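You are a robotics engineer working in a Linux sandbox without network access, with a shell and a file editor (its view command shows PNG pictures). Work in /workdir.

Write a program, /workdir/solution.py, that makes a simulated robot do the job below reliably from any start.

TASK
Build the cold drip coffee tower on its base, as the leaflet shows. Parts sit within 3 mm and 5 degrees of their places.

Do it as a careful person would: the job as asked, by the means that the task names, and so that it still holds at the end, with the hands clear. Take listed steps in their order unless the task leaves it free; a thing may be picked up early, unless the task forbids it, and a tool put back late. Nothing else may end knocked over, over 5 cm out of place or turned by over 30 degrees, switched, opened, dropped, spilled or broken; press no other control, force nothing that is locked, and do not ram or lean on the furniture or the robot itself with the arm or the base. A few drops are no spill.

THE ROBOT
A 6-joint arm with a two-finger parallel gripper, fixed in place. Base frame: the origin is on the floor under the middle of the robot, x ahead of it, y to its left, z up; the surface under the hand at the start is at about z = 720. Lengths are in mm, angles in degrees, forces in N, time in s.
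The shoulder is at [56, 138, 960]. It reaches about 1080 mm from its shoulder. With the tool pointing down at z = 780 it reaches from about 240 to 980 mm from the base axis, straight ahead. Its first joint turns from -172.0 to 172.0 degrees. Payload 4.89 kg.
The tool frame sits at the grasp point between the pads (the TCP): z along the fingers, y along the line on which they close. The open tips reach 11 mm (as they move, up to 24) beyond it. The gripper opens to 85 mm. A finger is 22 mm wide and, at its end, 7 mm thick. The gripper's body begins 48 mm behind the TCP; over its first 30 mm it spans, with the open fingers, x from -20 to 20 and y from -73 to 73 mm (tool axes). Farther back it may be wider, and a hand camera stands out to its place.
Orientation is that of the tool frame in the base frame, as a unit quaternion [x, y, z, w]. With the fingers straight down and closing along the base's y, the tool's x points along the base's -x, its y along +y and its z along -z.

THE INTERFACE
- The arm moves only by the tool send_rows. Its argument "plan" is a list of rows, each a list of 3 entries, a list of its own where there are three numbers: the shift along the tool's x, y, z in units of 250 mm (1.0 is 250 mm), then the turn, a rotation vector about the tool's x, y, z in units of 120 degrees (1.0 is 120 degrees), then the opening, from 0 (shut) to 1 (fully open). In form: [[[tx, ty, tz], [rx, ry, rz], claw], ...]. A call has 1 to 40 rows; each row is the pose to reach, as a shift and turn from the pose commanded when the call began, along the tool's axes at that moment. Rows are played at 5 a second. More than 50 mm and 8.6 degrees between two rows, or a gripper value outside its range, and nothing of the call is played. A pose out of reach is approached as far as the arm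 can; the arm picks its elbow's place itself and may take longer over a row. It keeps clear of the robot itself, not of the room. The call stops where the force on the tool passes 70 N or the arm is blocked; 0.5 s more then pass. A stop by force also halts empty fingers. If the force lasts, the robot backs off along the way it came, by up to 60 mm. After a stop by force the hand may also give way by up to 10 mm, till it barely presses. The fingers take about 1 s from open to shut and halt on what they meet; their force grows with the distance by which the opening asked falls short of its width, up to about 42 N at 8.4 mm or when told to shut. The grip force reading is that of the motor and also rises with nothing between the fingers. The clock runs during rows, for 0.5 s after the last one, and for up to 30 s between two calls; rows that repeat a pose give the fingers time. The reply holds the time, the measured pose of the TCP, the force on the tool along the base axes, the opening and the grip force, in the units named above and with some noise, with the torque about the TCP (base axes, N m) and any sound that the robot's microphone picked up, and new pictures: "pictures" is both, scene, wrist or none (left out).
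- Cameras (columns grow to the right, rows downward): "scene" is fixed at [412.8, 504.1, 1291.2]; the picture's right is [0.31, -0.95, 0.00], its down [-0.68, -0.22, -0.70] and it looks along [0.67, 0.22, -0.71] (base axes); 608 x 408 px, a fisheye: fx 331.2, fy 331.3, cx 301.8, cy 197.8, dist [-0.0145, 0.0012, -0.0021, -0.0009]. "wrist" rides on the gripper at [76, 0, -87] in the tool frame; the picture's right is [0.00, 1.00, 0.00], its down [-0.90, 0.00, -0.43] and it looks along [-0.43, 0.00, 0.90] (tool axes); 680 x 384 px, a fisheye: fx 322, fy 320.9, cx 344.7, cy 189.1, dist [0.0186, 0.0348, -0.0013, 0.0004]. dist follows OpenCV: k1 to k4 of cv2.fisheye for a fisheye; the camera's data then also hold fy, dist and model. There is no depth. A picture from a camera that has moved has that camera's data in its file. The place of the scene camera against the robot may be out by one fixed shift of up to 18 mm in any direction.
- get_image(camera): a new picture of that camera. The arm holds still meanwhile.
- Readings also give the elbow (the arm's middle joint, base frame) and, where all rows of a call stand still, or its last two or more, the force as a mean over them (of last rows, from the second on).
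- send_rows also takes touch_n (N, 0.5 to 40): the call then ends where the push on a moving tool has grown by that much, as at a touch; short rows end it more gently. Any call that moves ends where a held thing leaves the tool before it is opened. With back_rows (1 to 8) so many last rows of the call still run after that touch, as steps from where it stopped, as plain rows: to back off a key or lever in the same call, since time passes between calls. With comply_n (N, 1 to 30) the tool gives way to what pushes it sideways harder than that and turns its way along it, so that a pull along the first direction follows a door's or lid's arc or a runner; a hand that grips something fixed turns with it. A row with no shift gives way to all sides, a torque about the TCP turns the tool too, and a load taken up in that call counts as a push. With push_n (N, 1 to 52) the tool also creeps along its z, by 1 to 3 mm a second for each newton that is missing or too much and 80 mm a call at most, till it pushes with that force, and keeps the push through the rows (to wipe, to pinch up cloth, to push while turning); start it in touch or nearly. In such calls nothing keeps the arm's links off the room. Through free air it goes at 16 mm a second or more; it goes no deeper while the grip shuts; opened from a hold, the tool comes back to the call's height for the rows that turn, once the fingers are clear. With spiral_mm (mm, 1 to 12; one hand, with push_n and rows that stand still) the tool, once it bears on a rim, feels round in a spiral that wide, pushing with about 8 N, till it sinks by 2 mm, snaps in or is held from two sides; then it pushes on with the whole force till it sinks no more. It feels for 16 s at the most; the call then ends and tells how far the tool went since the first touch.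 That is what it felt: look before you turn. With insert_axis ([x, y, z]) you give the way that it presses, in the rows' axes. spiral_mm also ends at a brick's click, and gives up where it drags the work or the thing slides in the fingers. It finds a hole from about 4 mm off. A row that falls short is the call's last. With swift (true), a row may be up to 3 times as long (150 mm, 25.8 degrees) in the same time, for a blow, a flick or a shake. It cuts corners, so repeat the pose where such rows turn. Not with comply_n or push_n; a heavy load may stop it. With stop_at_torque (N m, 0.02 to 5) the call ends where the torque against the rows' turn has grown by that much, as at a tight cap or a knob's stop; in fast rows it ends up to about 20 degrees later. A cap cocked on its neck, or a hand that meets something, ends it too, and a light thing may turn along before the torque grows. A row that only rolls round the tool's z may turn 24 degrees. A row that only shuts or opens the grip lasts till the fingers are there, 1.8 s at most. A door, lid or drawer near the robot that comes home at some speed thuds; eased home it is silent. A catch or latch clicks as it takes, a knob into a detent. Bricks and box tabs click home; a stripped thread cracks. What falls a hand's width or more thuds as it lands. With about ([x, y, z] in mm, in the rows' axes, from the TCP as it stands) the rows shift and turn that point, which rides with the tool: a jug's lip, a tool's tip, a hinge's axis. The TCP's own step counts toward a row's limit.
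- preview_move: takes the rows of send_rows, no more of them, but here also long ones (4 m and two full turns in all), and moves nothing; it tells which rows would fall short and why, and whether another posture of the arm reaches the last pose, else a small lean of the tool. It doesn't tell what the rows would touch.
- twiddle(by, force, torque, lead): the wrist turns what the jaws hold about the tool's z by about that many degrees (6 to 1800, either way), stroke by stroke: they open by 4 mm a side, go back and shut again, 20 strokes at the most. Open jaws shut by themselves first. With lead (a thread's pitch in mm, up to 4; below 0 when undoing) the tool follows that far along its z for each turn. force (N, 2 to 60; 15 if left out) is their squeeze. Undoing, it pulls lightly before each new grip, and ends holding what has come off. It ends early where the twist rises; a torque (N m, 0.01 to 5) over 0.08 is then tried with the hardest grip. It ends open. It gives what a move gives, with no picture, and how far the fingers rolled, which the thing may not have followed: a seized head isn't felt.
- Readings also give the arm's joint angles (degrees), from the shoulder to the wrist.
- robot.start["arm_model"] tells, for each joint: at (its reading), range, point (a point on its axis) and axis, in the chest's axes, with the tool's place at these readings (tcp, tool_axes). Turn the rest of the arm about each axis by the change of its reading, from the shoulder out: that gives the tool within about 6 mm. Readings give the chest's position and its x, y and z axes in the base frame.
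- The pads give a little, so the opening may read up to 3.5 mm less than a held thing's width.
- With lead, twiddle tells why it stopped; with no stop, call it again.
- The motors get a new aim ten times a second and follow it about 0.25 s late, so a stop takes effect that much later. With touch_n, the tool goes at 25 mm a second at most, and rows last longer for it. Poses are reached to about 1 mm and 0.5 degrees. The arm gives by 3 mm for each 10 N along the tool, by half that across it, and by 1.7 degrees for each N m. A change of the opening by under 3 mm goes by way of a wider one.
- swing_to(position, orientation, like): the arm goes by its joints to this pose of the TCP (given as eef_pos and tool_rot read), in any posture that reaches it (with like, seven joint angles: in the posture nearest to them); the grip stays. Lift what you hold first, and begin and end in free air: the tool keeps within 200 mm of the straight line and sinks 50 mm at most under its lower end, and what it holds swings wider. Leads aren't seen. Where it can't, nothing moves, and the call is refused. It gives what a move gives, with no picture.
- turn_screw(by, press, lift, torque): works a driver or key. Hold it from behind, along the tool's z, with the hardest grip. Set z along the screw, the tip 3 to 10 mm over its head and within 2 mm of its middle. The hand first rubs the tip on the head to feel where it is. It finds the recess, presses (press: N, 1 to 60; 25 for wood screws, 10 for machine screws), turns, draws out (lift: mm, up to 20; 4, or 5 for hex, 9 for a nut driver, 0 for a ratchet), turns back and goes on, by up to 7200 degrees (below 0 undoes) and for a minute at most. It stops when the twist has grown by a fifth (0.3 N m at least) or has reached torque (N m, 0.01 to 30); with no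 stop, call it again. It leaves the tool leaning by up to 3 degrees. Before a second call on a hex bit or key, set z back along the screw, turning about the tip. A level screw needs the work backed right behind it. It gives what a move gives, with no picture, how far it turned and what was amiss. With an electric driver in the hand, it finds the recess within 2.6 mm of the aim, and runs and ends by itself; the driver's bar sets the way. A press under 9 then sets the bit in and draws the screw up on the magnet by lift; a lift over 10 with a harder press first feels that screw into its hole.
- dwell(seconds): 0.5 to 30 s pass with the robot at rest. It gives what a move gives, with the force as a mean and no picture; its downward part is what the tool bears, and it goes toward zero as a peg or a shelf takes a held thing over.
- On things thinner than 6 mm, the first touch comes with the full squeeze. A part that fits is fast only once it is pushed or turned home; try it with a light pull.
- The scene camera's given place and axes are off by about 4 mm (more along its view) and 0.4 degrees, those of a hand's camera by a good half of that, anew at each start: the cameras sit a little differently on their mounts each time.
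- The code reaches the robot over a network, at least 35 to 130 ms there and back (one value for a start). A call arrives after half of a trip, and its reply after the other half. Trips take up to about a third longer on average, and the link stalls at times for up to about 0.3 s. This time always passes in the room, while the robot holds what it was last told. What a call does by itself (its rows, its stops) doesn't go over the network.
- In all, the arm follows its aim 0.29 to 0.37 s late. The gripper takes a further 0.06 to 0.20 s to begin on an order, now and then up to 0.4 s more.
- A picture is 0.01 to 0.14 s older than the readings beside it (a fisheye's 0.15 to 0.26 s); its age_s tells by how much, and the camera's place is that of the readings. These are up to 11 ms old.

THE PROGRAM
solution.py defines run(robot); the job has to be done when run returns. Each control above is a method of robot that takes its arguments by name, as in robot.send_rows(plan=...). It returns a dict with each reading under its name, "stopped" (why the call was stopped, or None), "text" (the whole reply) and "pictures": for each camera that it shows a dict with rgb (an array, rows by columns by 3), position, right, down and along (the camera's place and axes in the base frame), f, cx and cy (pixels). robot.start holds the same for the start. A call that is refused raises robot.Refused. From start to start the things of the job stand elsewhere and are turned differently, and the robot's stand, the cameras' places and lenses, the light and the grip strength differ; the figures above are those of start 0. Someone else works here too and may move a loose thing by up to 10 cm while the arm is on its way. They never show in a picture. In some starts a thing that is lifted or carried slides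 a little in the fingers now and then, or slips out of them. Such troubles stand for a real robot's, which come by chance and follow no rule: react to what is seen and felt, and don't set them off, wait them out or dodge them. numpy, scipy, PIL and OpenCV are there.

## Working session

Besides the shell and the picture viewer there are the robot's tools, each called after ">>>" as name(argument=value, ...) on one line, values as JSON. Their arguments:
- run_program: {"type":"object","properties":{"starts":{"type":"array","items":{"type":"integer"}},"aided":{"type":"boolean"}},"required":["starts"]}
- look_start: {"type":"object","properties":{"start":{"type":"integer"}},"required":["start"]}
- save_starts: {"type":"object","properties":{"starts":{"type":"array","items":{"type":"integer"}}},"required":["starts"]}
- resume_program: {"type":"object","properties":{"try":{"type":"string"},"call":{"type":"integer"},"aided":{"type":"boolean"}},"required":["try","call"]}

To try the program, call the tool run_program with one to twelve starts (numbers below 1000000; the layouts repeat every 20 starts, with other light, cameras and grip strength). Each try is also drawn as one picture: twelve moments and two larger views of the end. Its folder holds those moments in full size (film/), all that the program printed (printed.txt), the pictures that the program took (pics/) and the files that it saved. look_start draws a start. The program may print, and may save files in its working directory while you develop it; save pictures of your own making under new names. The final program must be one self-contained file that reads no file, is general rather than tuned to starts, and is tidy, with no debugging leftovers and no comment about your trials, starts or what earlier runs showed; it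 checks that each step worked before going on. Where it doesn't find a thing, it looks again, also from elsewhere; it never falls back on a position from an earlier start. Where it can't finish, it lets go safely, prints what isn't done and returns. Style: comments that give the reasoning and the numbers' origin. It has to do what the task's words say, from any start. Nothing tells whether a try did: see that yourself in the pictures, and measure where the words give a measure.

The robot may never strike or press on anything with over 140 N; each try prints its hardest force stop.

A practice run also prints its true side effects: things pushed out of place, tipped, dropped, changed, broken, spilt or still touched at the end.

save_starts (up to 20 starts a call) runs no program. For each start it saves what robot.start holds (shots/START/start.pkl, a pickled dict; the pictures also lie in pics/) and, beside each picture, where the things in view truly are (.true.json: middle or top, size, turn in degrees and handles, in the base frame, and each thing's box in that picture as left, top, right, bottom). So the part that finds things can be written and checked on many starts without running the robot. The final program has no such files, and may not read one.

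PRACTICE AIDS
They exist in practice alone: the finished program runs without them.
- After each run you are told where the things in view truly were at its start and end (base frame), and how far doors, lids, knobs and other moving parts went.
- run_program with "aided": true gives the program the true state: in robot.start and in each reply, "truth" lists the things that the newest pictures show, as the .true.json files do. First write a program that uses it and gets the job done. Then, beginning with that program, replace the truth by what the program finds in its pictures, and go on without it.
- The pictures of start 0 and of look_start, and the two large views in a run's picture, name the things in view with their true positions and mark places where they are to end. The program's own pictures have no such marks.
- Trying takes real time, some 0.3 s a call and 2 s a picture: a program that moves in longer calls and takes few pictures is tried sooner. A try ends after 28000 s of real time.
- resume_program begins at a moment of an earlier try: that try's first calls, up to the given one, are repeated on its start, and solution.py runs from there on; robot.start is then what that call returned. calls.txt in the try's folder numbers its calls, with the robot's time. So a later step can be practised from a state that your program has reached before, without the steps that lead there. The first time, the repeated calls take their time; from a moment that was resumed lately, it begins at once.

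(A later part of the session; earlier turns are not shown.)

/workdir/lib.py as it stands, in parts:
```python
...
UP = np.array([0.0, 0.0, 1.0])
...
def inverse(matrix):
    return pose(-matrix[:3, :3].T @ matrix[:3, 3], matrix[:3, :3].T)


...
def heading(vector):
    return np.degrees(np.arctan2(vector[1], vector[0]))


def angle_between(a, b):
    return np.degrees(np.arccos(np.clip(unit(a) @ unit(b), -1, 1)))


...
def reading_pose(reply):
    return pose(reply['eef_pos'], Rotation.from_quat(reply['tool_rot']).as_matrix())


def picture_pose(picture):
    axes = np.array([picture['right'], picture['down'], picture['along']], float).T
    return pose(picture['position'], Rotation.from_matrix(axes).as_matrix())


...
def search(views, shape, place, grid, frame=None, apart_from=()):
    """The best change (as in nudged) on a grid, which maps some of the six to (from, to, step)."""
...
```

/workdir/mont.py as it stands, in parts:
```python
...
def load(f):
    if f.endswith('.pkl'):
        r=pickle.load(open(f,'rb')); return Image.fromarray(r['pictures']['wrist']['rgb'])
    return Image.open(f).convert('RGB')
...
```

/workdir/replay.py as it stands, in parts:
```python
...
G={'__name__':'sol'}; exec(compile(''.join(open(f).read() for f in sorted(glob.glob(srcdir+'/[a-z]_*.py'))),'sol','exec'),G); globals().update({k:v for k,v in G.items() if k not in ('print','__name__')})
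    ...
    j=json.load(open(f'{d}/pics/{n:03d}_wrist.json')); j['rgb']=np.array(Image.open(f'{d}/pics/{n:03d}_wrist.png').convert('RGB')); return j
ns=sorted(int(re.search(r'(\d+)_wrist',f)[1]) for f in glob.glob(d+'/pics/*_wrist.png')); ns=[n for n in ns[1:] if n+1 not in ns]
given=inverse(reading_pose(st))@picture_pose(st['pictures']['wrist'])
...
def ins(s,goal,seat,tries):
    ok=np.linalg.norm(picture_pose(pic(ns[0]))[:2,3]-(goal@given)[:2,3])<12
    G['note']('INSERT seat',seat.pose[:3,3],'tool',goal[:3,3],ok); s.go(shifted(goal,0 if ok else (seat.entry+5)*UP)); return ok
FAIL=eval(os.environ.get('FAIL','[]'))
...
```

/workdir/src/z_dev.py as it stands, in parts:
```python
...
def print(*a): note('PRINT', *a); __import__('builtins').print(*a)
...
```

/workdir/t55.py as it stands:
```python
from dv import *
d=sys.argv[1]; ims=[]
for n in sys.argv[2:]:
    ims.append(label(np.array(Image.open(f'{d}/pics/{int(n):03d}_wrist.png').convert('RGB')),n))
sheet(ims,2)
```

```bash
cd /workdir && sed -n 608,682p src/e_task.py | grep -v '# DEV$'; sed -n 1,89p src/e_task.py | grep -v '# DEV$'
```

```text
    def plan(self, part, seat):
        """The first way to take a part that has 5 mm of room both there and at its seat, or
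        else the one that has most."""
        best = Plan(0, None, None, None)
        ways = grips(part, self.table) if standing(seat.pose) else flat_grips(part)
        for (width, tools), spare in product(ways, (16, 8)):
            opening = min(width + spare, 85)
            gap, tool = self.best_of(tools, opening, [part])
            if gap > best.room + 0.5:
                goals = seat.tools(inverse(tool) @ part.pose)
                gap = min(gap, self.best_of(goals, width + 7, [part, *seat.touched()])[0])
                if gap > best.room + 0.5:
                    best = Plan(gap, tool, width, opening)
            if best.room >= 5:
                break
        return best

    def find_again(self, part, views):
        """Whether a part is still there, or as near as someone may have moved it."""
        stands = standing(part.pose)
        if stands and (part in self.racked() or part.pose[2, 3] > self.table + RAIL_TOP + 1):
            return self.measure(part, views)
        if stands or part.shape is VALVE:
            ways = [rest for rest in rests(part.shape, self.table) if standing(rest) == stands]
            return self.spot(part, views, 125, ways)
        return self.measure(part, views, LIKELY)  # one view can't tell how a fallen part lies, only confirm it

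    def approach(self, part, seat):
        """Bring the open fingers just above the part; gives the plan to grip it by."""
        for _ in range(5):
            plan = self.plan(part, seat)
            if plan.tool is None:
                raise Hemmed('the hand has no room to take it there')
            relative = inverse(part.pose) @ plan.tool
            hover, self.arm.opening = shifted(plan.tool, HOVER * UP), 85  # open fingers hide least
            if self.room([hover]) < min(plan.room, 10):
                self.arm.grip(plan.opening)
            self.travel(hover)
            views = [self.look()]
            if not self.find_again(part, views):
                raise Lost('it is not where it was')
            if np.abs(apply(part.pose @ relative, (0, 0, -60)) - apply(plan.tool, (0, 0, -60))).max() > 5:
                continue
            # Look again from just above it: that is more exact, and it may have been moved.
            above = part.hull()[:, 2].max() + 14 - apply(plan.tool, (0, 0, tip_reach(plan.opening)))[2]
            self.arm.opening = plan.opening
            self.go(shifted(part.pose @ relative, above * UP), step=30)
            views.append(self.look())
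            if self.measure(part, views[1:], least=LIKELY) and self.measure(part, views):
                self.go(shifted(part.pose @ relative, above * UP))
                return plan._replace(tool=part.pose @ relative)
            self.go(hover)
        raise Lost('it is not seen clearly')

    def take(self, part, seat):
        self.latest, self.origin = part, part.pose
        _, tool, width, opening = self.approach(part, seat)
        if self.arm.feel(tool) and self.arm.tool[2, 3] > tool[2, 3] + 2:
            self.rise(HOVER)
            raise Lost('the fingers met something')
        at = self.arm.tool
        self.arm.grip(0)
        if not width - 5 < self.arm.width < width + 2:
            self.arm.grip(opening)
            self.rise(HOVER)
            raise Lost('the fingers did not close on it')
        # The pads centre the part between them, and a deck's hole centres it on the finger too.
        miss = (inverse(at) @ tool)[:3, 3] * (part.shape is not DECK, 0, 1)
        self.held, self.hold, self.width, self.origin = part, pose(miss) @ inverse(tool) @ part.pose, width, part.pose
        self.rise(HOVER)

    # ---- placing


# ---------------------------------------------------------------- how things rest

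POSTS = (PALE_POST, DARK_POST)
PEGGED = (*POSTS, VALVE)  # these stand on a pin or in a hole, where they may lean
# The two circles (height on the axis, radius) that a part rolls on when it lies on its side.
ROLLS_ON = {VALVE: ((26, 9.8), (74, 7.3)), SPREADER: ((3, 21.8), (39, 4.8)),
            PALE_POST: ((0, 8.3), (88, 8.3)), DARK_POST: ((0, 8.3), (100, 8.3)),
            GLASS: ((0, 28.5), (66, 28.5)), CHAMBER: ((14, 26), (76, 26)), RESERVOIR: ((13, 31), (74, 31))}
# These two are top-heavy on their spouts, and may come to lean on spout and shoulder.
LEANS_ON = {CHAMBER: [((0, 16.4), (14, 26))], RESERVOIR: [((0, 16.4), (12.5, 31))]}


def standing(place, lean=25):
    return place[2, 2] > np.cos(np.radians(lean))


def centred(shape, place):
    """The same way of resting, with the thing's middle over the origin."""
    return shifted(place, -apply(place, shape.middle()) * (1, 1, 0))


def lying(shape, circles, levels):
    """A part on its side with its axis toward x and two of its circles resting at these levels."""
    (z1, r1), (z2, r2) = circles
    slope = np.arctan((r2 - r1) / (z2 - z1)) + np.arcsin((levels[1] - levels[0]) / (z2 - z1))
    height = levels[0] + r1 * np.cos(slope) - z1 * np.sin(slope)
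    return centred(shape, pose(height * UP, turn('y', 90 - np.degrees(slope))))


def flat(shape):
    return lying(shape, ROLLS_ON[shape], (0, 0))


def rests(shape, table):
    """The ways in which a loose thing may rest, the usual one first. A deck may lie on the other.
    Either end of the valve or a post may lie on the rack. A post may reach up to the rack's pins
    or the base too, or stand aslant, wedged on a pin or leaning on its neighbours."""
    feet = {DECK: (RAIL_TOP, 0, RAIL_TOP + DECK.height()), VALVE: (),
            PALE_POST: (RACK_TOP, 0), DARK_POST: (RACK_TOP, 0)}.get(shape, (0,))
    levels = table + np.array([0] + [RACK_TOP] * (shape in PEGGED) + [BASE_TOP] * (shape in POSTS))
    aslant = [pose((table + RACK_TOP + 4) * UP, turn('y', lean)) for lean in (14, 28, 43, 60) if shape in POSTS]
    return ([pose((table + z) * UP) for z in feet] + [centred(shape, place) for place in aslant]
            + [lying(shape, ROLLS_ON[shape], pair) for pair in product(levels, repeat=2) if shape in ROLLS_ON]
            + [lying(shape, circles, (table, table)) for circles in LEANS_ON.get(shape, ())])


def turns(shape, rest):
    """The turns about the vertical that make a resting thing look different."""
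    if shape in (BASE, DECK, RACK):
        return np.arange(-90, 90, 2)
    if shape is FULL_RACK:
        return np.arange(0, 360, 1.5)
    return np.arange(0, 360, 6) if shape is PUMP or not standing(rest, 10) else (0,)


def footing(shape, place):
    """The frame that a resting thing turns and tips about: at its foot, or its lowest point."""
    if standing(place):
        return pose(place[:3, 3])
    points = apply(place, shape.hull())
    return pose(points[points[:, 2].argmin()], turn('z', heading(place[:3, 2])))


def fit_fallen(views, shape, place, apart_from):
    """Pull a part that has fallen over onto the edges, from a rough place."""
    grid, frame, steep = {0: (-4, 4, 2), 1: (-4, 4, 2)}, pose(place[:3, 3]), standing(place, 65)
    if shape in POSTS:  # its pin is placed best, and it may rest in ways between those tried
        sway = (-9, 9, 3) if steep else (-3, 3, 1.5)
        grid, frame = {0: (-2, 2, 1), 1: (-2, 2, 1), 3: sway, 4: sway}, place @ pose(105 * UP)
    place = nudged(place, search(views, shape, place, grid, frame, apart_from), frame)
    rises = shape in POSTS and len(views) > 1  # it takes two views to tell a height
    place = refine(views, shape, place, (2, 2, rises, 2 * steep, 2, 3), footing(shape, place), None, apart_from)
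    if shape is GLASS:  # its outline is the same from both ends, but its floor is thick
        ends = place, place @ pose(shape.height() * UP, turn('x', 180))
        return max(ends, key=lambda end: agreement(views, GLASS_FLOOR, end, apart_from))
    return place


def around(part, reach):
    """A window of the worktop round a part."""
    x, y = part.middle()[:2]
    return x - reach, y - reach, x + reach, y + reach


# ---------------------------------------------------------------- grips and seats

# width: what the pads close on. tip: height of the fingertips on the standing part.
```

```bash
cd /workdir && ls runs/024_start173/pics | grep png | sed 's/_wrist.png//' | tr '\n' ' '; python3 t55.py runs/024_start173 81 90 93 95 103 106 120 123; timeout 500 python3 replay.py 024_start173 128; grep -v "^$" rep/024_start173/log.txt | cut -c1-220 | tail -50
```

```text
000_scene.png 000 005 011 015 019 022 026 029 033 035 038 042 045 049 052 062 066 070 076 081 084 086 096 099 106 110 113 117 125 129 143 149 152 176 179 182 216 231 249 263 cork ring: it is not where it was; trying again
[49 v12] OFF 80.42
[53 v13] table -0.00 True
[53 v13] calib [-1.2  2.5 -3.9  0.  -0.  -0.3] 0.78
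[53 v13] kit [67.  69.5 88.1 87.3]
[53 v13] leaflet [-10.   5.   0.   0.   0.   0.] 0.74
[52 v13] OFF 270.82
[66 v16]  fit rack 3 0.85 moved [ 0.5 -0.2  0. ] [0.  0.  0.2] 
[66 v16] posts [-13.5  -9.5  -7.6  -6.4   6.8  11.2  13.3  14. ]
[66 v16] found drip spreader 0.80 [423.3 137.5] 
[66 v16] found cork ring 0.80 [557.7  29.5] 
[66 v16] found reservoir 0.74 [732.3 208.8] 
[66 v16] found lid 0.69 [608.7 119.6] 
[66 v16] found catch glass 0.67 [482.1  76.5] 
[66 v16] found coffee chamber 0.59 [374.2 220.8] 
[66 v16] found valve 0.34 [414.8 550.7] 
[66 v16] pump 0.58 [-100.7  -51. ]
[66 v16] pump 0.58 [-144.5  113.2]
[66 v16] pump 0.57 [-122.5   30.7]
[66 v16] pump 0.35 [-280.1  -15.4]
[70 v16] OFF 240.27
[76 v17] OFF 3.05
[76 v18]  fit base 2 0.71 moved [0.1 0.2 0. ] [0.  0.  0.1] 
[76 v18] STEP 0 catch glass t 0
[76 v18] take catch glass [482.1  76.5 720. ] yaw,pitch [-15.   0.] open 72.60 room 53.29
[81 v18] OFF 200.09
[81 v19] spot catch glass 0.51 [481.7  77.  720. ] tilt 0.00 
[84 v19] OFF 67.80
[84 v20]  fit catch glass 1 0.69 moved [-0.1 -0.2  0. ] [0. 0. 0.] 
[84 v20]  fit catch glass 2 0.63 moved [0. 0. 0.] [0. 0. 0.] 
[87 v20] grip 55.10 0 miss [0. 0. 0.] F 0
[88 v20] put 67.57 [15.  0.]
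[86 v20] OFF 123.72
[86 v21] hold 0.15 [-0.4  0.3  0.   0.2 -1.1  0. ] w 55.10 
[86 v21]  fit base 1 0.76 moved [-0.1  0.7  0. ] [ 0.   0.  -0.1] 
[96 v21] OFF 119.99
[96 v22]   follow catch glass k0.62 m0.69 [ 1.8 -0.9 -0.1  0.1 -0.1  0. ] kept [ 0.5 -0.1 -0.   0.8  1.1  0. ]
[96 v22] hold 0.62 [ 0.5 -0.1 -0.   0.8  1.1  0. ] w 55.10 
[96 v22] INSERT seat [487.9 275.2 734. ] tool [488.2 275.3 791.4] True
[99 v22] OFF 48.36
[106 v24] inspect catch glass 0.46 [ 0.  -0.7  0.   0.2 -0.1  0. ] k0.46 m0.48 
[106 v24] STEP 1 cork ring t 0
[106 v24] take cork ring [557.7  29.5 720. ] yaw,pitch [-15.   0.] open 74.60 room 25.05
[110 v24] OFF 258.33
[110 v25] spot cork ring 0.14 [457.1 128.1 720. ] tilt 0.00 
[110 v25] PRINT cork ring: it is not where it was; trying again
[110 v25] SETBACK cork ring it is not where it was
[113 v25] OFF 130.63
[117 v26] OFF 218.02
[125 v27] OFF 224.07
[125 v28] guesses None [(0.55, [557.0, 30.0, 727.0]), (0.32, [711.0, -84.0, 727.0]), (0.22, [684.0, -116.0, 727.0])] TRUE Traceback (most recent call last):
  File "/workdir/t55.py", line 4, in <module>
    ims.append(label(np.array(Image.open(f'{d}/pics/{int(n):03d}_wrist.png').convert('RGB')),n))
                              ~~~~~~~~~~^^^^^^^^^^^^^^^^^^^^^^^^^^^^^^^^^^^^
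    fp = builtins.open(filename, "rb")
FileNotFoundError: [Errno 2] No such file or directory: 'runs/024_start173/pics/090_wrist.png'
```

View /workdir/v/a.png

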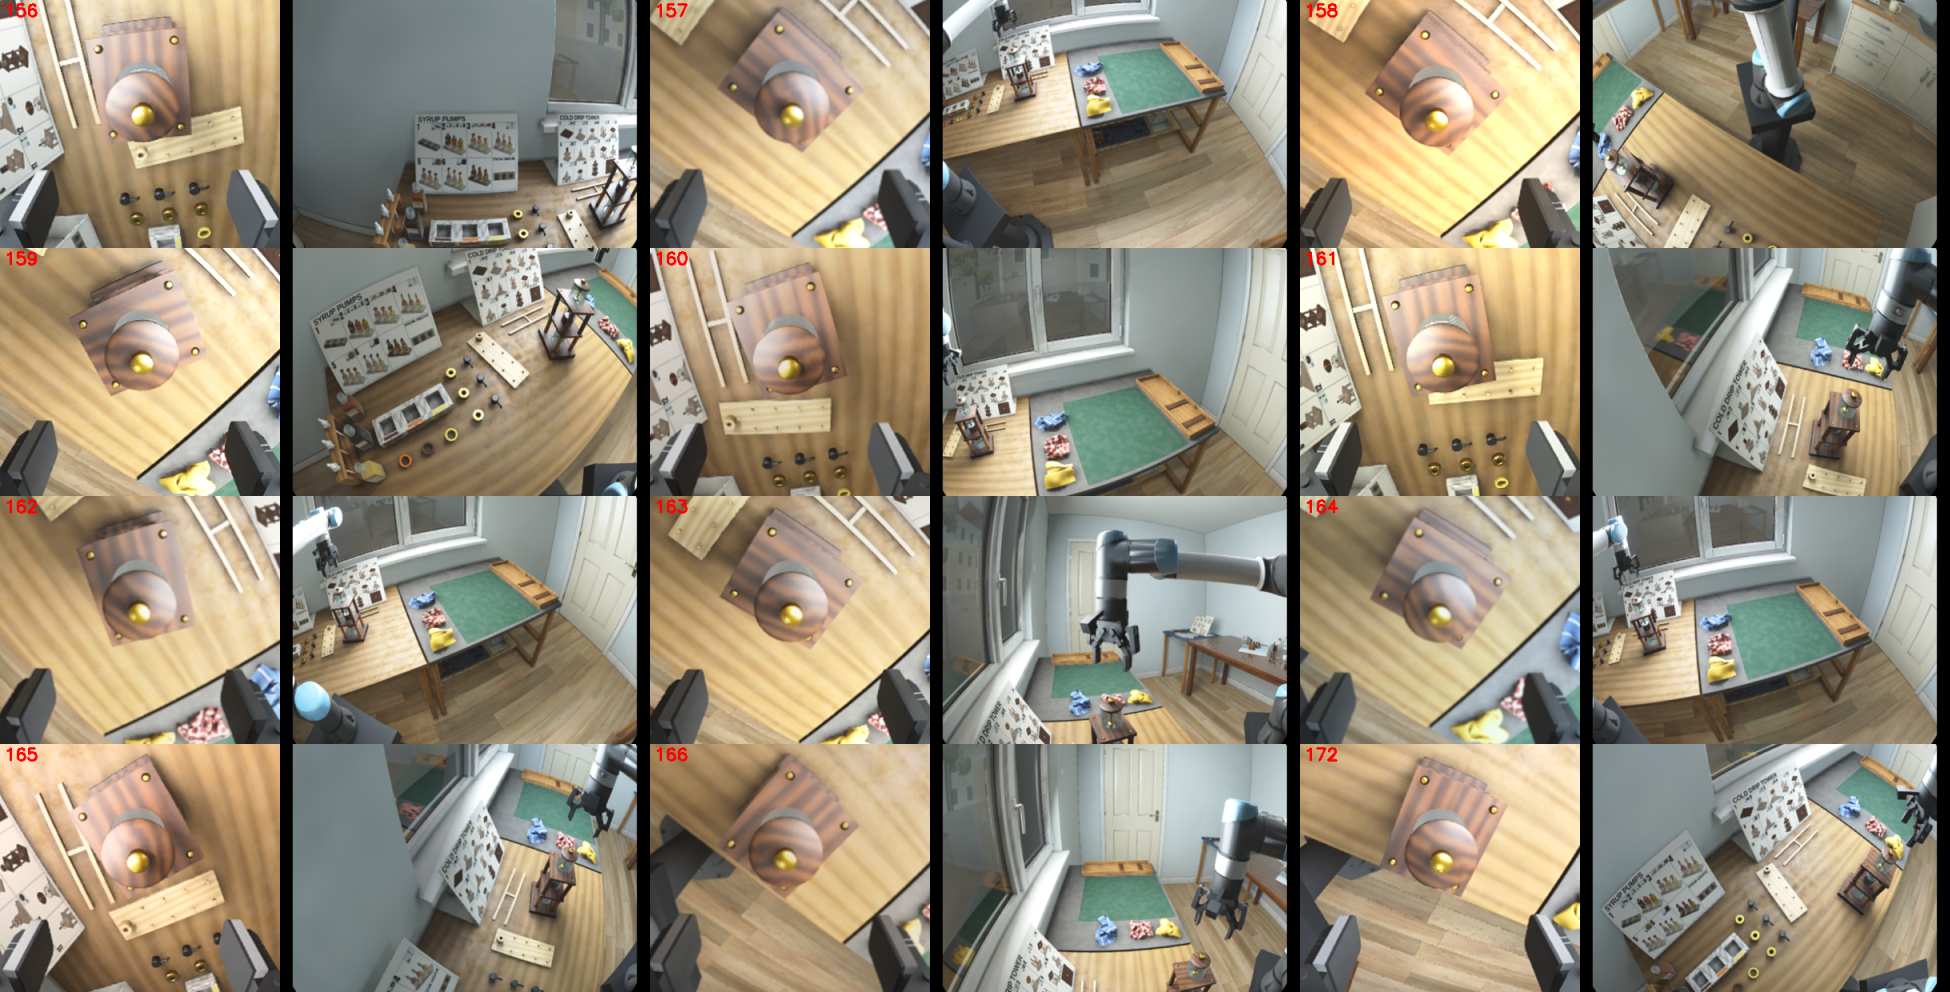

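```bash
cd /workdir && sed -n 100,189p src/d_arm.py | grep -v '# DEV$'; cat > t63.py <<'E'
import sys,glob,json,re,pickle,numpy as np
from lib import *
d=sys.argv[1]; st=pickle.load(open(f'shots/{int(d.split("start")[1])%20}/start.pkl','rb'))
given=inverse(reading_pose(st))@picture_pose(st['pictures']['wrist'])
lo,hi=int(sys.argv[2]),int(sys.argv[3])
for f in sorted(glob.glob(d+'/pics/*_wrist.json')):
    n=int(re.search(r'(\d+)_wrist',f)[1])
    if lo<=n<=hi:
        t=picture_pose(json.load(open(f)))@inverse(given); print(n,t[:3,3].round(1),round(heading(t[:3,1])-90),round(angle_between(t[:3,2],-UP),1))
E
python3 t63.py runs/024_start173 0 999; python3 t55.py runs/024_start173 113 117 125 129 149 152 179 182 216 231
```

```text
                                            * Rotation.from_matrix(down(0)))

        result, stances = [], [self.stance(p) for p in poses]
        for a, b in zip(stances, stances[1:]):
            places, axes = unfold(np.linspace(a, b, 11))
            tenth = max(np.linalg.norm(np.diff(places, axis=0), axis=1).max() / step,
                        np.degrees((axes[:-1].inv() * axes[1:]).magnitude().max()) / 8.3)  # 8.6 are allowed
            t = np.linspace(0, 1, int(15 * tenth) + 2)[1:]  # easing makes the middle 1.5 times as fast
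            places, axes = unfold(a + np.outer(t * t * (3 - 2 * t), b - a))
            result += map(pose, places, axes.as_matrix())
        return result

    def rows(self, poses):
        rows, last = [], np.zeros(3)
        for change in inverse(self.aim) @ poses:
            vector = rotvec(change)
            # Past half a turn, the rotation vector has to go on the way it came.
            last = min(vector, vector - 360 * unit(vector), key=lambda v: np.linalg.norm(v - last))
            rows.append([(change[:3, 3] / 250).tolist(), (last / 120).tolist(), min(self.opening / 85, 1.0)])
        return rows

    def reaches(self, poses):
        """Whether the robot itself finds the way through these poses within its reach."""
        way = self.path([self.aim, *poses], 48)
        rows = self.rows(way[::-(len(way) // 40 + 1)][::-1])
        return 'every row is in reach' in self.robot.preview_move(plan=rows)['text']

    def send(self, poses, **options):
        self.reply = self.robot.send_rows(plan=self.rows(poses), **options)
        self.aim = self.tool if self.reply['stopped'] else poses[-1]
        return not self.reply['stopped']

    def play(self, poses):
        """Send poses in calls of 40 rows and less than half a turn; False if one was stopped."""
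        while poses:
            turned = [np.linalg.norm(rotvec(inverse(self.aim) @ p)) > 160 for p in poses[:40]]
            count = turned.index(True) if any(turned) else len(turned)
            if not self.send(poses[:count]):
                return False
            poses = poses[count:]
        return True

    def move(self, *poses, step=48):
        """Go through these poses. False if the arm was stopped or the last one isn't reached."""
        for _ in range(3):
            if not self.play(self.path([self.aim, *poses], step)):
                return False
            if self.error() > 2.5:
                self.send([self.aim])  # it may not have come to rest yet
            if self.error() < 3:
                # Each move lands up to 1 mm off at random, so a small miss is only partly believed.
                miss = inverse(self.aim) @ self.tool
                self.aim = self.aim @ pose(miss[:3, 3] / 2, spin(rotvec(miss) / 3))
                return True
            self.aim, poses = self.tool, poses[-1:]
        return False

    def error(self):
        """How far the tool is from its aim; a degree counts as 2 mm."""
        miss = inverse(self.aim) @ self.tool
        return max(np.linalg.norm(miss[:3, 3]), 2 * np.linalg.norm(rotvec(miss)))

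    def feel(self, goal, force=3, step=4):
        """Go toward the goal in short steps; True if something stopped the tool on the way."""
        start, way = self.aim, inverse(self.aim) @ goal
        length = np.linalg.norm(way[:3, 3])

        def at(share):
            return start @ pose(way[:3, 3] * share, spin(rotvec(way) * share))

        count = min(int(length / step) + 1, 40)
        if self.send([at((k + 1) / count) for k in range(count)], touch_n=force):
            return False
        # After a touch the commanded pose lies on the line, as far along as the tool got.
        self.aim = at((inverse(start) @ self.tool)[:3, 3] @ way[:3, 3] / length ** 2)
        return True

    def grip(self, opening):
        self.opening = opening
        self.send([self.aim] * 2)

    def picture(self):
        """A picture with the arm at rest: it is older than the readings that go with it."""
        for _ in range(3):
            before = self.tool
            self.send([self.aim], pictures='wrist')
            if np.linalg.norm(self.tool[:3, 3] - before[:3, 3]) < 1:
                break
        return self.reply
0 [ 541.5  146.  1027. ] 0 0.2
5 [ 522.6    1.3 1001.6] 0 10.0
11 [ 432.7  272.3 1002.5] 35 9.7
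15 [ 231.4  428.  1002.9] 68 10.1
19 [ 470.1  632.9 1002. ] 57 9.9
22 [ 669.5  443.9 1002.9] 36 9.9
26 [ 785.1  194.5 1000.5] 15 9.9
29 [ 806.7  -78.8 1002.1] -6 10.0
33 [545.7 412.7 882.3] -92 0.3
35 [545.7 412.7 882.3] -92 0.3
38 [544.1 411.2 805.3] -92 0.3
42 [544.1 414.1 801.8] 28 0.1
45 [543.8 412.8 882.2] 28 0.1
49 [543.  411.8 882.3] -212 0.2
52 [542.6 411.4 802. ] -212 0.2
62 [287.1 401.3 893.1] -217 0.2
66 [288.6 403.2 896.2] 43 0.3
70 [290.5 402.  895. ] -56 0.3
76 [485.4 275.8 843.9] -253 0.3
81 [488.7 272.8 844.7] -73 0.2
84 [482.2  77.4 883. ] -15 0.2
86 [483.1  78.6 814.9] -15 0.2
96 [551.3 175.7 856.4] 15 0.4
99 [489.5 274.5 833.1] 15 0.2
106 [489.1 274.9 883.3] 15 0.3
110 [485.4 275.3 882.1] -235 0.2
113 [557.3  30.  849.4] -15 0.4
117 [559.6  32.2 762. ] -15 0.2
125 [574.8 225.1 872. ] 15 0.3
129 [486.7 275.9 849.5] 15 0.2
143 [539.5 217.9 863.9] 15 1.1
149 [502.7 353.  864.8] 15 1.1
152 [486.  274.4 843.4] 15 0.7
176 [574.  228.1 864. ] 15 0.6
179 [536.3 359.2 864.9] 15 0.6
182 [487.3 274.4 842.9] 15 0.5
216 [558.   33.  777.2] -15 0.4
231 [463.7  15.1 771.7] -15 0.3
249 [410.7 -39.9 769.7] -30 0.2
263 [556.4  31.4 771.1] -15 0.3
```

View /workdir/v/a.png

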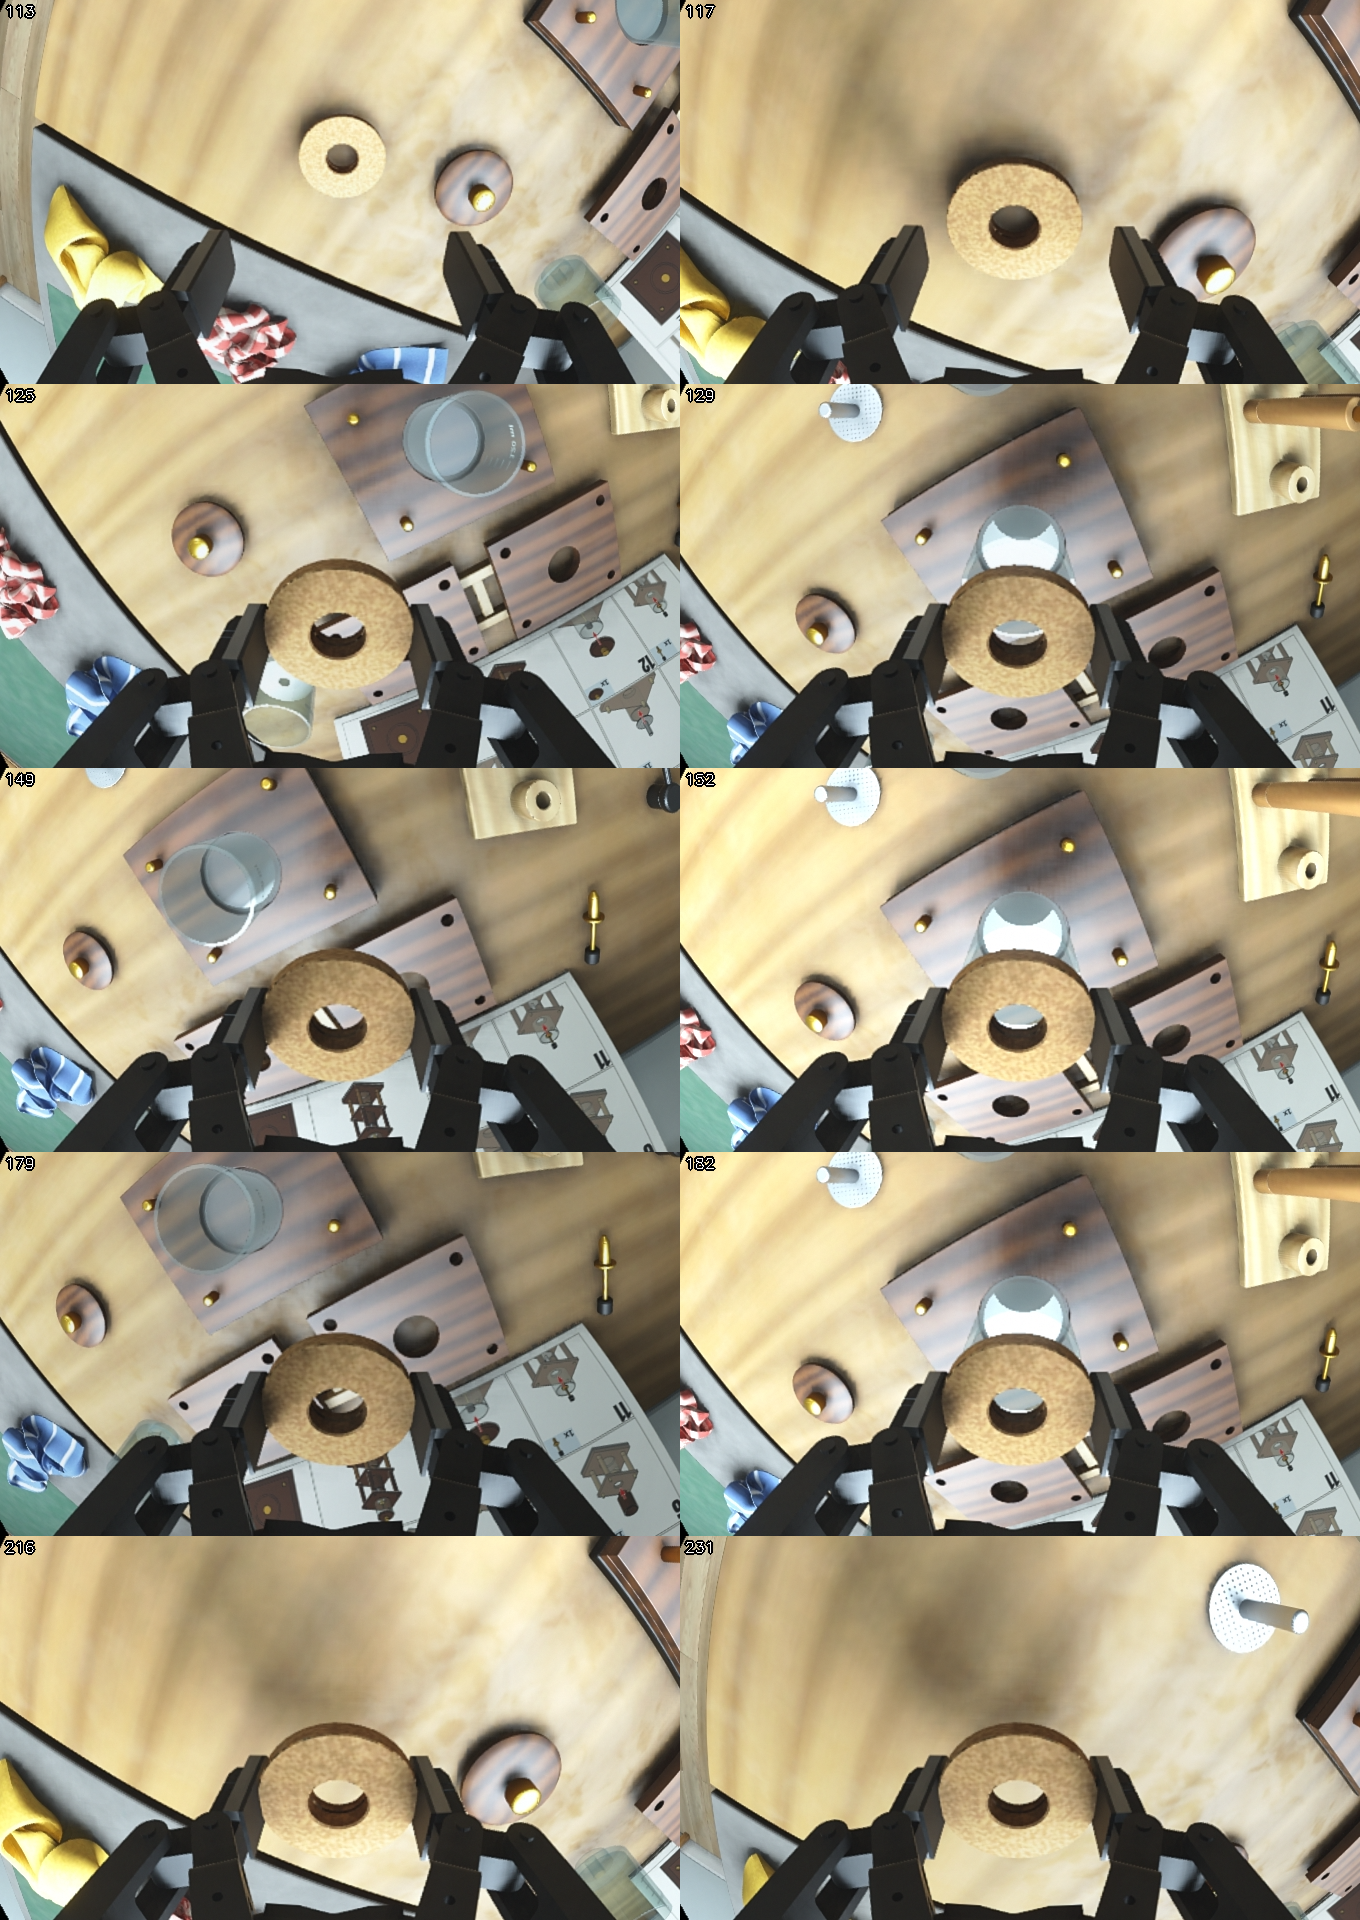

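```bash
cd /workdir && python3 - <<'E'
s=open('replay.py').read()
s=s.replace("ns=[n for n in ns[1:] if n+1 not in ns]","P={n:picture_pose(json.load(open(f'{d}/pics/{n:03d}_wrist.json'))) for n in ns}; ns=[n for n,m in zip(ns[1:],ns[2:]+[0]) if not(0<m-n<=2 and np.abs(P[n]-P[m]).max()<3)]")
s=s.replace("    G['note']('INSERT seat'","    if G['STATE']['calls'] in FAIL: ok=False\n    G['note']('INSERT seat'")
open('replay.py','w').write(s)
E
timeout 500 python3 replay.py 024_start173 270; grep -v "^$" rep/024_start173/log.txt | cut -c1-220 | tail -62; cat src/z_dev.py | head -130
```

```text
cork ring: it does not go in; trying again
Stopped: there is no room to set the cork ring down. Not fitted: cork ring, pale post, pale post, pale post, pale post, lower deck, coffee chamber, drip spreader, dark post, dark post, dark post, dark post, upper deck, reservoir, valve, lid.
Traceback (most recent call last):
  File "sol", line 1889, in run
  File "sol", line 1766, in run
  File "sol", line 1746, in withdraw
  File "sol", line 1631, in set_down
  File "sol", line 1588, in put
  File "/workdir/replay.py", line 41, in ins
    ok=np.linalg.norm(picture_pose(pic(ns[0]))[:2,3]-(goal@given)[:2,3])<12
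                                       ~~^^^
IndexError: list index out of range

[117 v26]  fit cork ring 1 0.72 moved [ 0.3 -0.   0. ] [0. 0. 0.] 
[117 v26]  fit cork ring 2 0.81 moved [-0.1 -0.   0. ] [0. 0. 0.] 
[120 v26] grip 57.10 0 miss [0. 0. 0.] F 0
[121 v26] put 49.63 [15.  0.]
[125 v27] hold 0.70 [ 0.9 -0.8  0.2 -0.1  0.9 -0. ] w 57.10 
[125 v27]  fit catch glass 1 0.78 moved [-0.2  0.   0. ] [0. 0. 0.] 
[129 v27] OFF 3.18
[129 v28]   follow cork ring k0.18 m0.72 [-0.2 -0.2 -4.6 -0.1 -0.2  0. ] kept [-0.1 -0.1 -0.1 -0.  -1.6  0. ]
[129 v28] hold 0.72 [-0.2 -0.2 -4.6 -0.1 -0.2  0. ] w 57.10 
[129 v28] INSERT seat [487.6 274.3 793.3] tool [487.8 275.5 813.3] False
[131 v28] put 45.61 [15.  -0.8]
[143 v29] hold 0.77 [ 0.   0.1  0.1 -0.2 -0.6 -0. ] w 57.10 
[143 v29]  fit catch glass 1 0.78 moved [0.1 0.1 0. ] [0. 0. 0.] 
[149 v30] hold 0.68 [-0.  -0.   0.1 -0.  -0.4 -0. ] w 57.10 
[149 v30]  fit catch glass 2 0.74 moved [ 0.2 -0.1  0. ] [0. 0. 0.] 
[152 v31] hold 0.75 [-0.1 -0.   0.  -0.   0.4 -0. ] w 57.10 
[152 v31] INSERT seat [487.8 274.1 793.3] tool [487.9 275.4 813.6] False
[154 v31] put 45.69 [15.  -0.2]
[176 v32] hold 0.71 [ 0.   0.1  0.  -0.1 -0.1 -0. ] w 57.10 
[176 v32]  fit catch glass 1 0.77 moved [0.7 0.5 0. ] [0. 0. 0.] 
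[179 v33] hold 0.65 [ 0.   0.   0.1 -0.1 -0.3 -0. ] w 57.10 
[179 v33]  fit catch glass 2 0.72 moved [0.9 0.3 0. ] [0. 0. 0.] 
[182 v34] hold 0.73 [-0.1 -0.1 -0.   0.1  0.6  0. ] w 57.10 
[182 v34] INSERT seat [488.7 274.5 793.3] tool [488.7 275.7 813.7] False
[184 v34] PRINT cork ring: it does not go in; trying again
[184 v34] SETBACK cork ring it does not go in
[184 v34] put 25.29 [-15.   -0.4]
[216 v35]   follow cork ring k0.13 m0.68 [ 0.2  0.1 -4.9  0.6  0.4  0. ] kept [-0.   0.   0.  -0.4  0.3 -0. ]
[216 v35] hold 0.68 [ 0.2  0.1 -4.9  0.6  0.4  0. ] w 57.10 
[216 v35] INSERT seat [557.4  29.8 720. ] tool [558.1  30.5 735.5] False
[218 v35] put 39.17 [-15.   -0.9]
[231 v35] OFF 3.01
[231 v36] hold 0.74 [-0.1 -0.  -0.   0.1 -0.7  0. ] w 57.10 
[231 v36] INSERT seat [462.8  11.4 720. ] tool [463.5  12.2 735.4] False
[233 v36] put 39.14 [-30.   -0.2]
[249 v37] hold 0.69 [ 0.   0.  -0.   0.1  0.2  0. ] w 57.10 
[249 v37] INSERT seat [409.8 -41.7 720. ] tool [410.6 -41.2 735.4] False
[251 v37] PRINT Stopped: there is no room to set the cork ring down. Not fitted: cork ring, pale post, pale post, pale post, pale post, lower deck, coffee chamber, drip spreader, dark post, dark post, dark post, dark pos
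[251 v37] put 24.89 [-15.   -0.4]
[263 v38]   follow cork ring k0.23 m0.65 [-2.1  0.1  4.3  0.   1.2  0. ] kept [ 0.6  0.   0.5 -0.1  0.2  0. ]
[263 v38] hold 0.65 [-2.1  0.1  4.3  0.   1.2  0. ] w 57.10 
[263 v38] Traceback (most recent call last):
  File "sol", line 1889, in run
  File "sol", line 1766, in run
  File "sol", line 1746, in withdraw
  File "sol", line 1631, in set_down
  File "sol", line 1588, in put
  File "/workdir/replay.py", line 41, in ins
    ok=np.linalg.norm(picture_pose(pic(ns[0]))[:2,3]-(goal@given)[:2,3])<12
                                       ~~^^^
IndexError: list index out of range
[263 v38] PRINT Traceback (most recent call last):
  File "sol", line 1889, in run
  File "sol", line 1766, in run
  File "sol", line 1746, in withdraw
  File "sol", line 1631, in set_down
  File "sol", line 1588, in put
  File "/workdir/replay.py", line 41, in ins
    ok=np.linalg.norm(picture_pose(pic(ns[0]))[:2,3]-(goal@given)[:2,3])<12
                                       ~~^^^
IndexError: list index out of range
[263 v38] END cpu 48.24


# ---- development only
import pickle, time, traceback
np.set_printoptions(suppress=True, precision=1, linewidth=250)
STATE = {'n': 0, 'calls': 0, 'robot': None, 't': 0, 'truth': []}
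def fmt(a):
    if isinstance(a, (float, np.floating)): return f'{a:.2f}'
    return str(a)
def note(*a):
    with open('log.txt', 'a') as f: f.write(f"[{STATE['calls']} v{STATE['n']}] " + ' '.join(map(fmt, a)) + '\n')
def ypr(tool):
    yaw = heading(tool[:3, 1]) - 90
    return np.array([wrap(yaw), rotvec(down(yaw).T @ tool[:3, :3])[1]])
def delta(a, b, frame):
    m = inverse(frame) @ b @ inverse(a) @ frame
    return np.r_[m[:3, 3], rotvec(m)]
def true_of(self, thing, place):
    key = {'base': 'tower base', 'deck': 'holed deck', 'reservoir': 'water reservoir', 'valve': 'drip valve', 'lid': 'walnut lid', 'rack': 'peg board'}.get(thing.shape.name, thing.shape.name)
    c = apply(place, thing.shape.middle())
    T = [t for t in STATE['truth'] if t['name'] == key]
    if not T: return ''
    t = min(T, key=lambda t: np.linalg.norm(c - t['centre']))
    return f"ERR {c - t['centre']} tilt {t['tilt']}"
def truth_now(thing):
    key = {'base': 'tower base', 'deck': 'holed deck', 'reservoir': 'water reservoir', 'valve': 'drip valve', 'lid': 'walnut lid'}.get(thing.shape.name, thing.shape.name)
    b = STATE['builder']; others = [t.middle() for t in b.things(thing) if t.shape is thing.shape]
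    return 'TRUE ' + ' '.join(f"{t['centre']} tilt {t['tilt']} yaw {t['yaw']}" for t in STATE['seen'] if t['name'] == key and all(np.linalg.norm(o - t['centre']) > 8 for o in others))[:110]
def keep(view, thing, place, tag):
    with open('fits.pkl', 'ab') as f: pickle.dump((view.n, thing.shape.name, place, tag), f)
def note_follow(views, thing, place, frame, fits, kept, moved):
    STATE['follow'] = f"k{kept:.2f} m{moved:.2f}" + (f" {delta(place, fits[1], frame)}" if moved > kept + 0.04 else '')
    if moved > kept + 0.04: note('  follow', thing.shape.name, STATE['follow'], 'kept', delta(place, fits[0], frame))
def note_fit(self, views, thing, place, score):
    note(' fit', thing.shape.name, len(views), score, 'moved', place[:3, 3] - thing.pose[:3, 3], rotvec(place @ inverse(thing.pose)), true_of(self, thing, place))
    keep(views[-1], thing, place, 'fit')
def save_view(self, view, reply):
    STATE['n'] += 1; view.n = STATE['n']
    if reply.get('truth') is not None:
        STATE['truth'] = reply['truth']; STATE['builder'] = self
        STATE['seen'] = reply['truth'] + [t for t in STATE.get('seen', []) if all(t['name'] != u['name'] or np.linalg.norm(np.subtract(t['centre'], u['centre'])) > 3 for u in reply['truth'])]
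    r = dict(reply); p = dict(r['pictures']['wrist']); p['rgb'] = cv2.imencode('.png', p['rgb'])[1]; r['pictures'] = {'wrist': p}
    r['error'] = self.camera.error; r['things'] = [(t.shape.name, t.pose) for t in self.things()]; r['call'] = STATE['calls']
    r['held'] = None if self.held is None else (self.held.shape.name, self.hold)
    pickle.dump(r, open(f"v{STATE['n']:03d}.pkl", 'wb'))
    return view
class Spy:
    def __init__(s, robot): s.r = robot; s.start = robot.start; s.Refused = robot.Refused
    def send_rows(s, **k):
        b = STATE.get('builder'); drop = STATE.get('drop')
        if drop is not None and b.held is not None and STATE['takes'] > STATE['skip'] and len(k['plan']) > 2 and 'touch_n' not in k:
            if drop < len(k['plan']):
                rows = k['plan'][:drop + 2]
                for row in rows[drop:]: row[2] = min((b.width + 14) / 85, 1)
                s.r.send_rows(plan=rows); STATE['calls'] += 2; STATE['drop'] = None; STATE['seen'] = []
                r = s.r.send_rows(plan=[[[0, 0, 0], [0, 0, 0], rows[-1][2]]] * 2)
                note('INJECT', b.held.shape.name, np.array(r['eef_pos']), r['width']); r['stopped'] = 'test drop'
                return r
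            STATE['drop'] -= len(k['plan'])
        r = s.r.send_rows(**k); STATE['calls'] += 1
        if r['stopped'] and 'as much as was asked' not in r['stopped']: note('STOP', r['stopped'])
        if 'sound' in r['text'] or 'heard' in r['text'] or 'thud' in r['text'] or 'click' in r['text']: note('SOUND', [l for l in r['text'].split('\n') if 'sound' in l or 'heard' in l or 'thud' in l or 'click' in l])
        with open('moves.pkl', 'ab') as f: pickle.dump((k, {a: b for a, b in r.items() if a not in ('pictures', 'truth')}), f)
        return r
    def preview_move(s, **k):
        r = s.r.preview_move(**k); STATE['calls'] += 1
        if 'every row is in reach' not in r['text']: note('PREVIEW', r['text'][:300].replace('\n', ' | '))
        return r
    def __getattr__(s, n): return getattr(s.r, n)
SHAPES = {v.name: v for v in list(globals().values()) if isinstance(v, Shape)}
RESUME = None
INJECT = None
#INJECT
#RESUME
real_fit = Builder.fit
def dev_fit(self, shape, seat):
    k = STATE['step'] = STATE.get('step', -1) + 1
    if RESUME and k < RESUME['step']: return self.built[k + 1]
    st = dict(step=k, call=STATE['calls'], table=self.table, error=self.camera.error, aim=self.arm.aim, opening=self.arm.opening, start=STATE['start'],
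              **{n: [(t.shape.name, t.pose) for t in getattr(self, n)] for n in ('fixtures', 'loose', 'built')})
    pickle.dump(st, open(f'state{k:02d}.pkl', 'wb')); note('STEP', k, shape.name, 't', self.arm.reply['t'])
    if INJECT:
        rng = np.random.default_rng(int(abs(self.base.pose[0, 3]) * 1000) + k)
        STATE['drop'] = None if rng.random() > INJECT.get(shape.name, 0) else int(rng.integers(3, 6) if rng.random() < (0.3 if shape in POSTS else 0.6) else rng.integers(7, 11))
        STATE['takes'], STATE['skip'] = 0, int(shape is VALVE and rng.random() < 0.7)
        try: return real_fit(self, shape, seat)
        except Stuck as e:
            note('FAILED', e, truth_now(STATE['part'])); STATE['drop'] = None
            raise
    return real_fit(self, shape, seat)
real_take = Builder.take
def dev_take(self, part, seat):
    STATE['takes'] = STATE.get('takes', 0) + 1
    return real_take(self, part, seat)
Builder.take = dev_take
real_next = Builder.next_part
def dev_next(self, shape):
    STATE['part'] = real_next(self, shape); return STATE['part']
Builder.next_part = dev_next
Builder.fit = dev_fit
if RESUME:
    def dev_stock(self):
        self.table, self.arm.aim, self.arm.opening = RESUME['table'], RESUME['aim'], RESUME['opening']; self.camera.correct(RESUME['error'])
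        for n in ('fixtures', 'loose', 'built'): setattr(self, n, [Thing(SHAPES[a], b) for a, b in RESUME[n]])
        self.base, self.socket, self.rack, self.rails = self.built[0], *self.fixtures[:3]
        STATE['calls'] = RESUME['call']
    Builder.take_stock = dev_stock
real_run = run
def print(*a): note('PRINT', *a); __import__('builtins').print(*a)
def run(robot):
    t0 = time.process_time(); spy = Spy(robot)
    if RESUME:
        st = dict(RESUME['start']); st['pictures'] = {'wrist': dict(st['pictures']['wrist'], rgb=np.zeros((384, 680, 3), np.uint8))}
        real_init = Builder.__init__
        def dev_init(self, r):
            r.start = st; real_init(self, r); self.arm.reply = robot.start
        Builder.__init__ = dev_init
        STATE['start'] = RESUME['start']
    else:
        st = robot.start
        STATE['start'] = {k: st[k] for k in ('eef_pos', 'tool_rot', 'width', 'chest position', 'arm_model')}
        STATE['start']['pictures'] = {'wrist': {k: v for k, v in st['pictures']['wrist'].items() if k != 'rgb'}}
    try: real_run(spy)
    except Exception:
        note(traceback.format_exc()); print(traceback.format_exc()[-700:])
    note('END cpu', time.process_time() - t0)
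```

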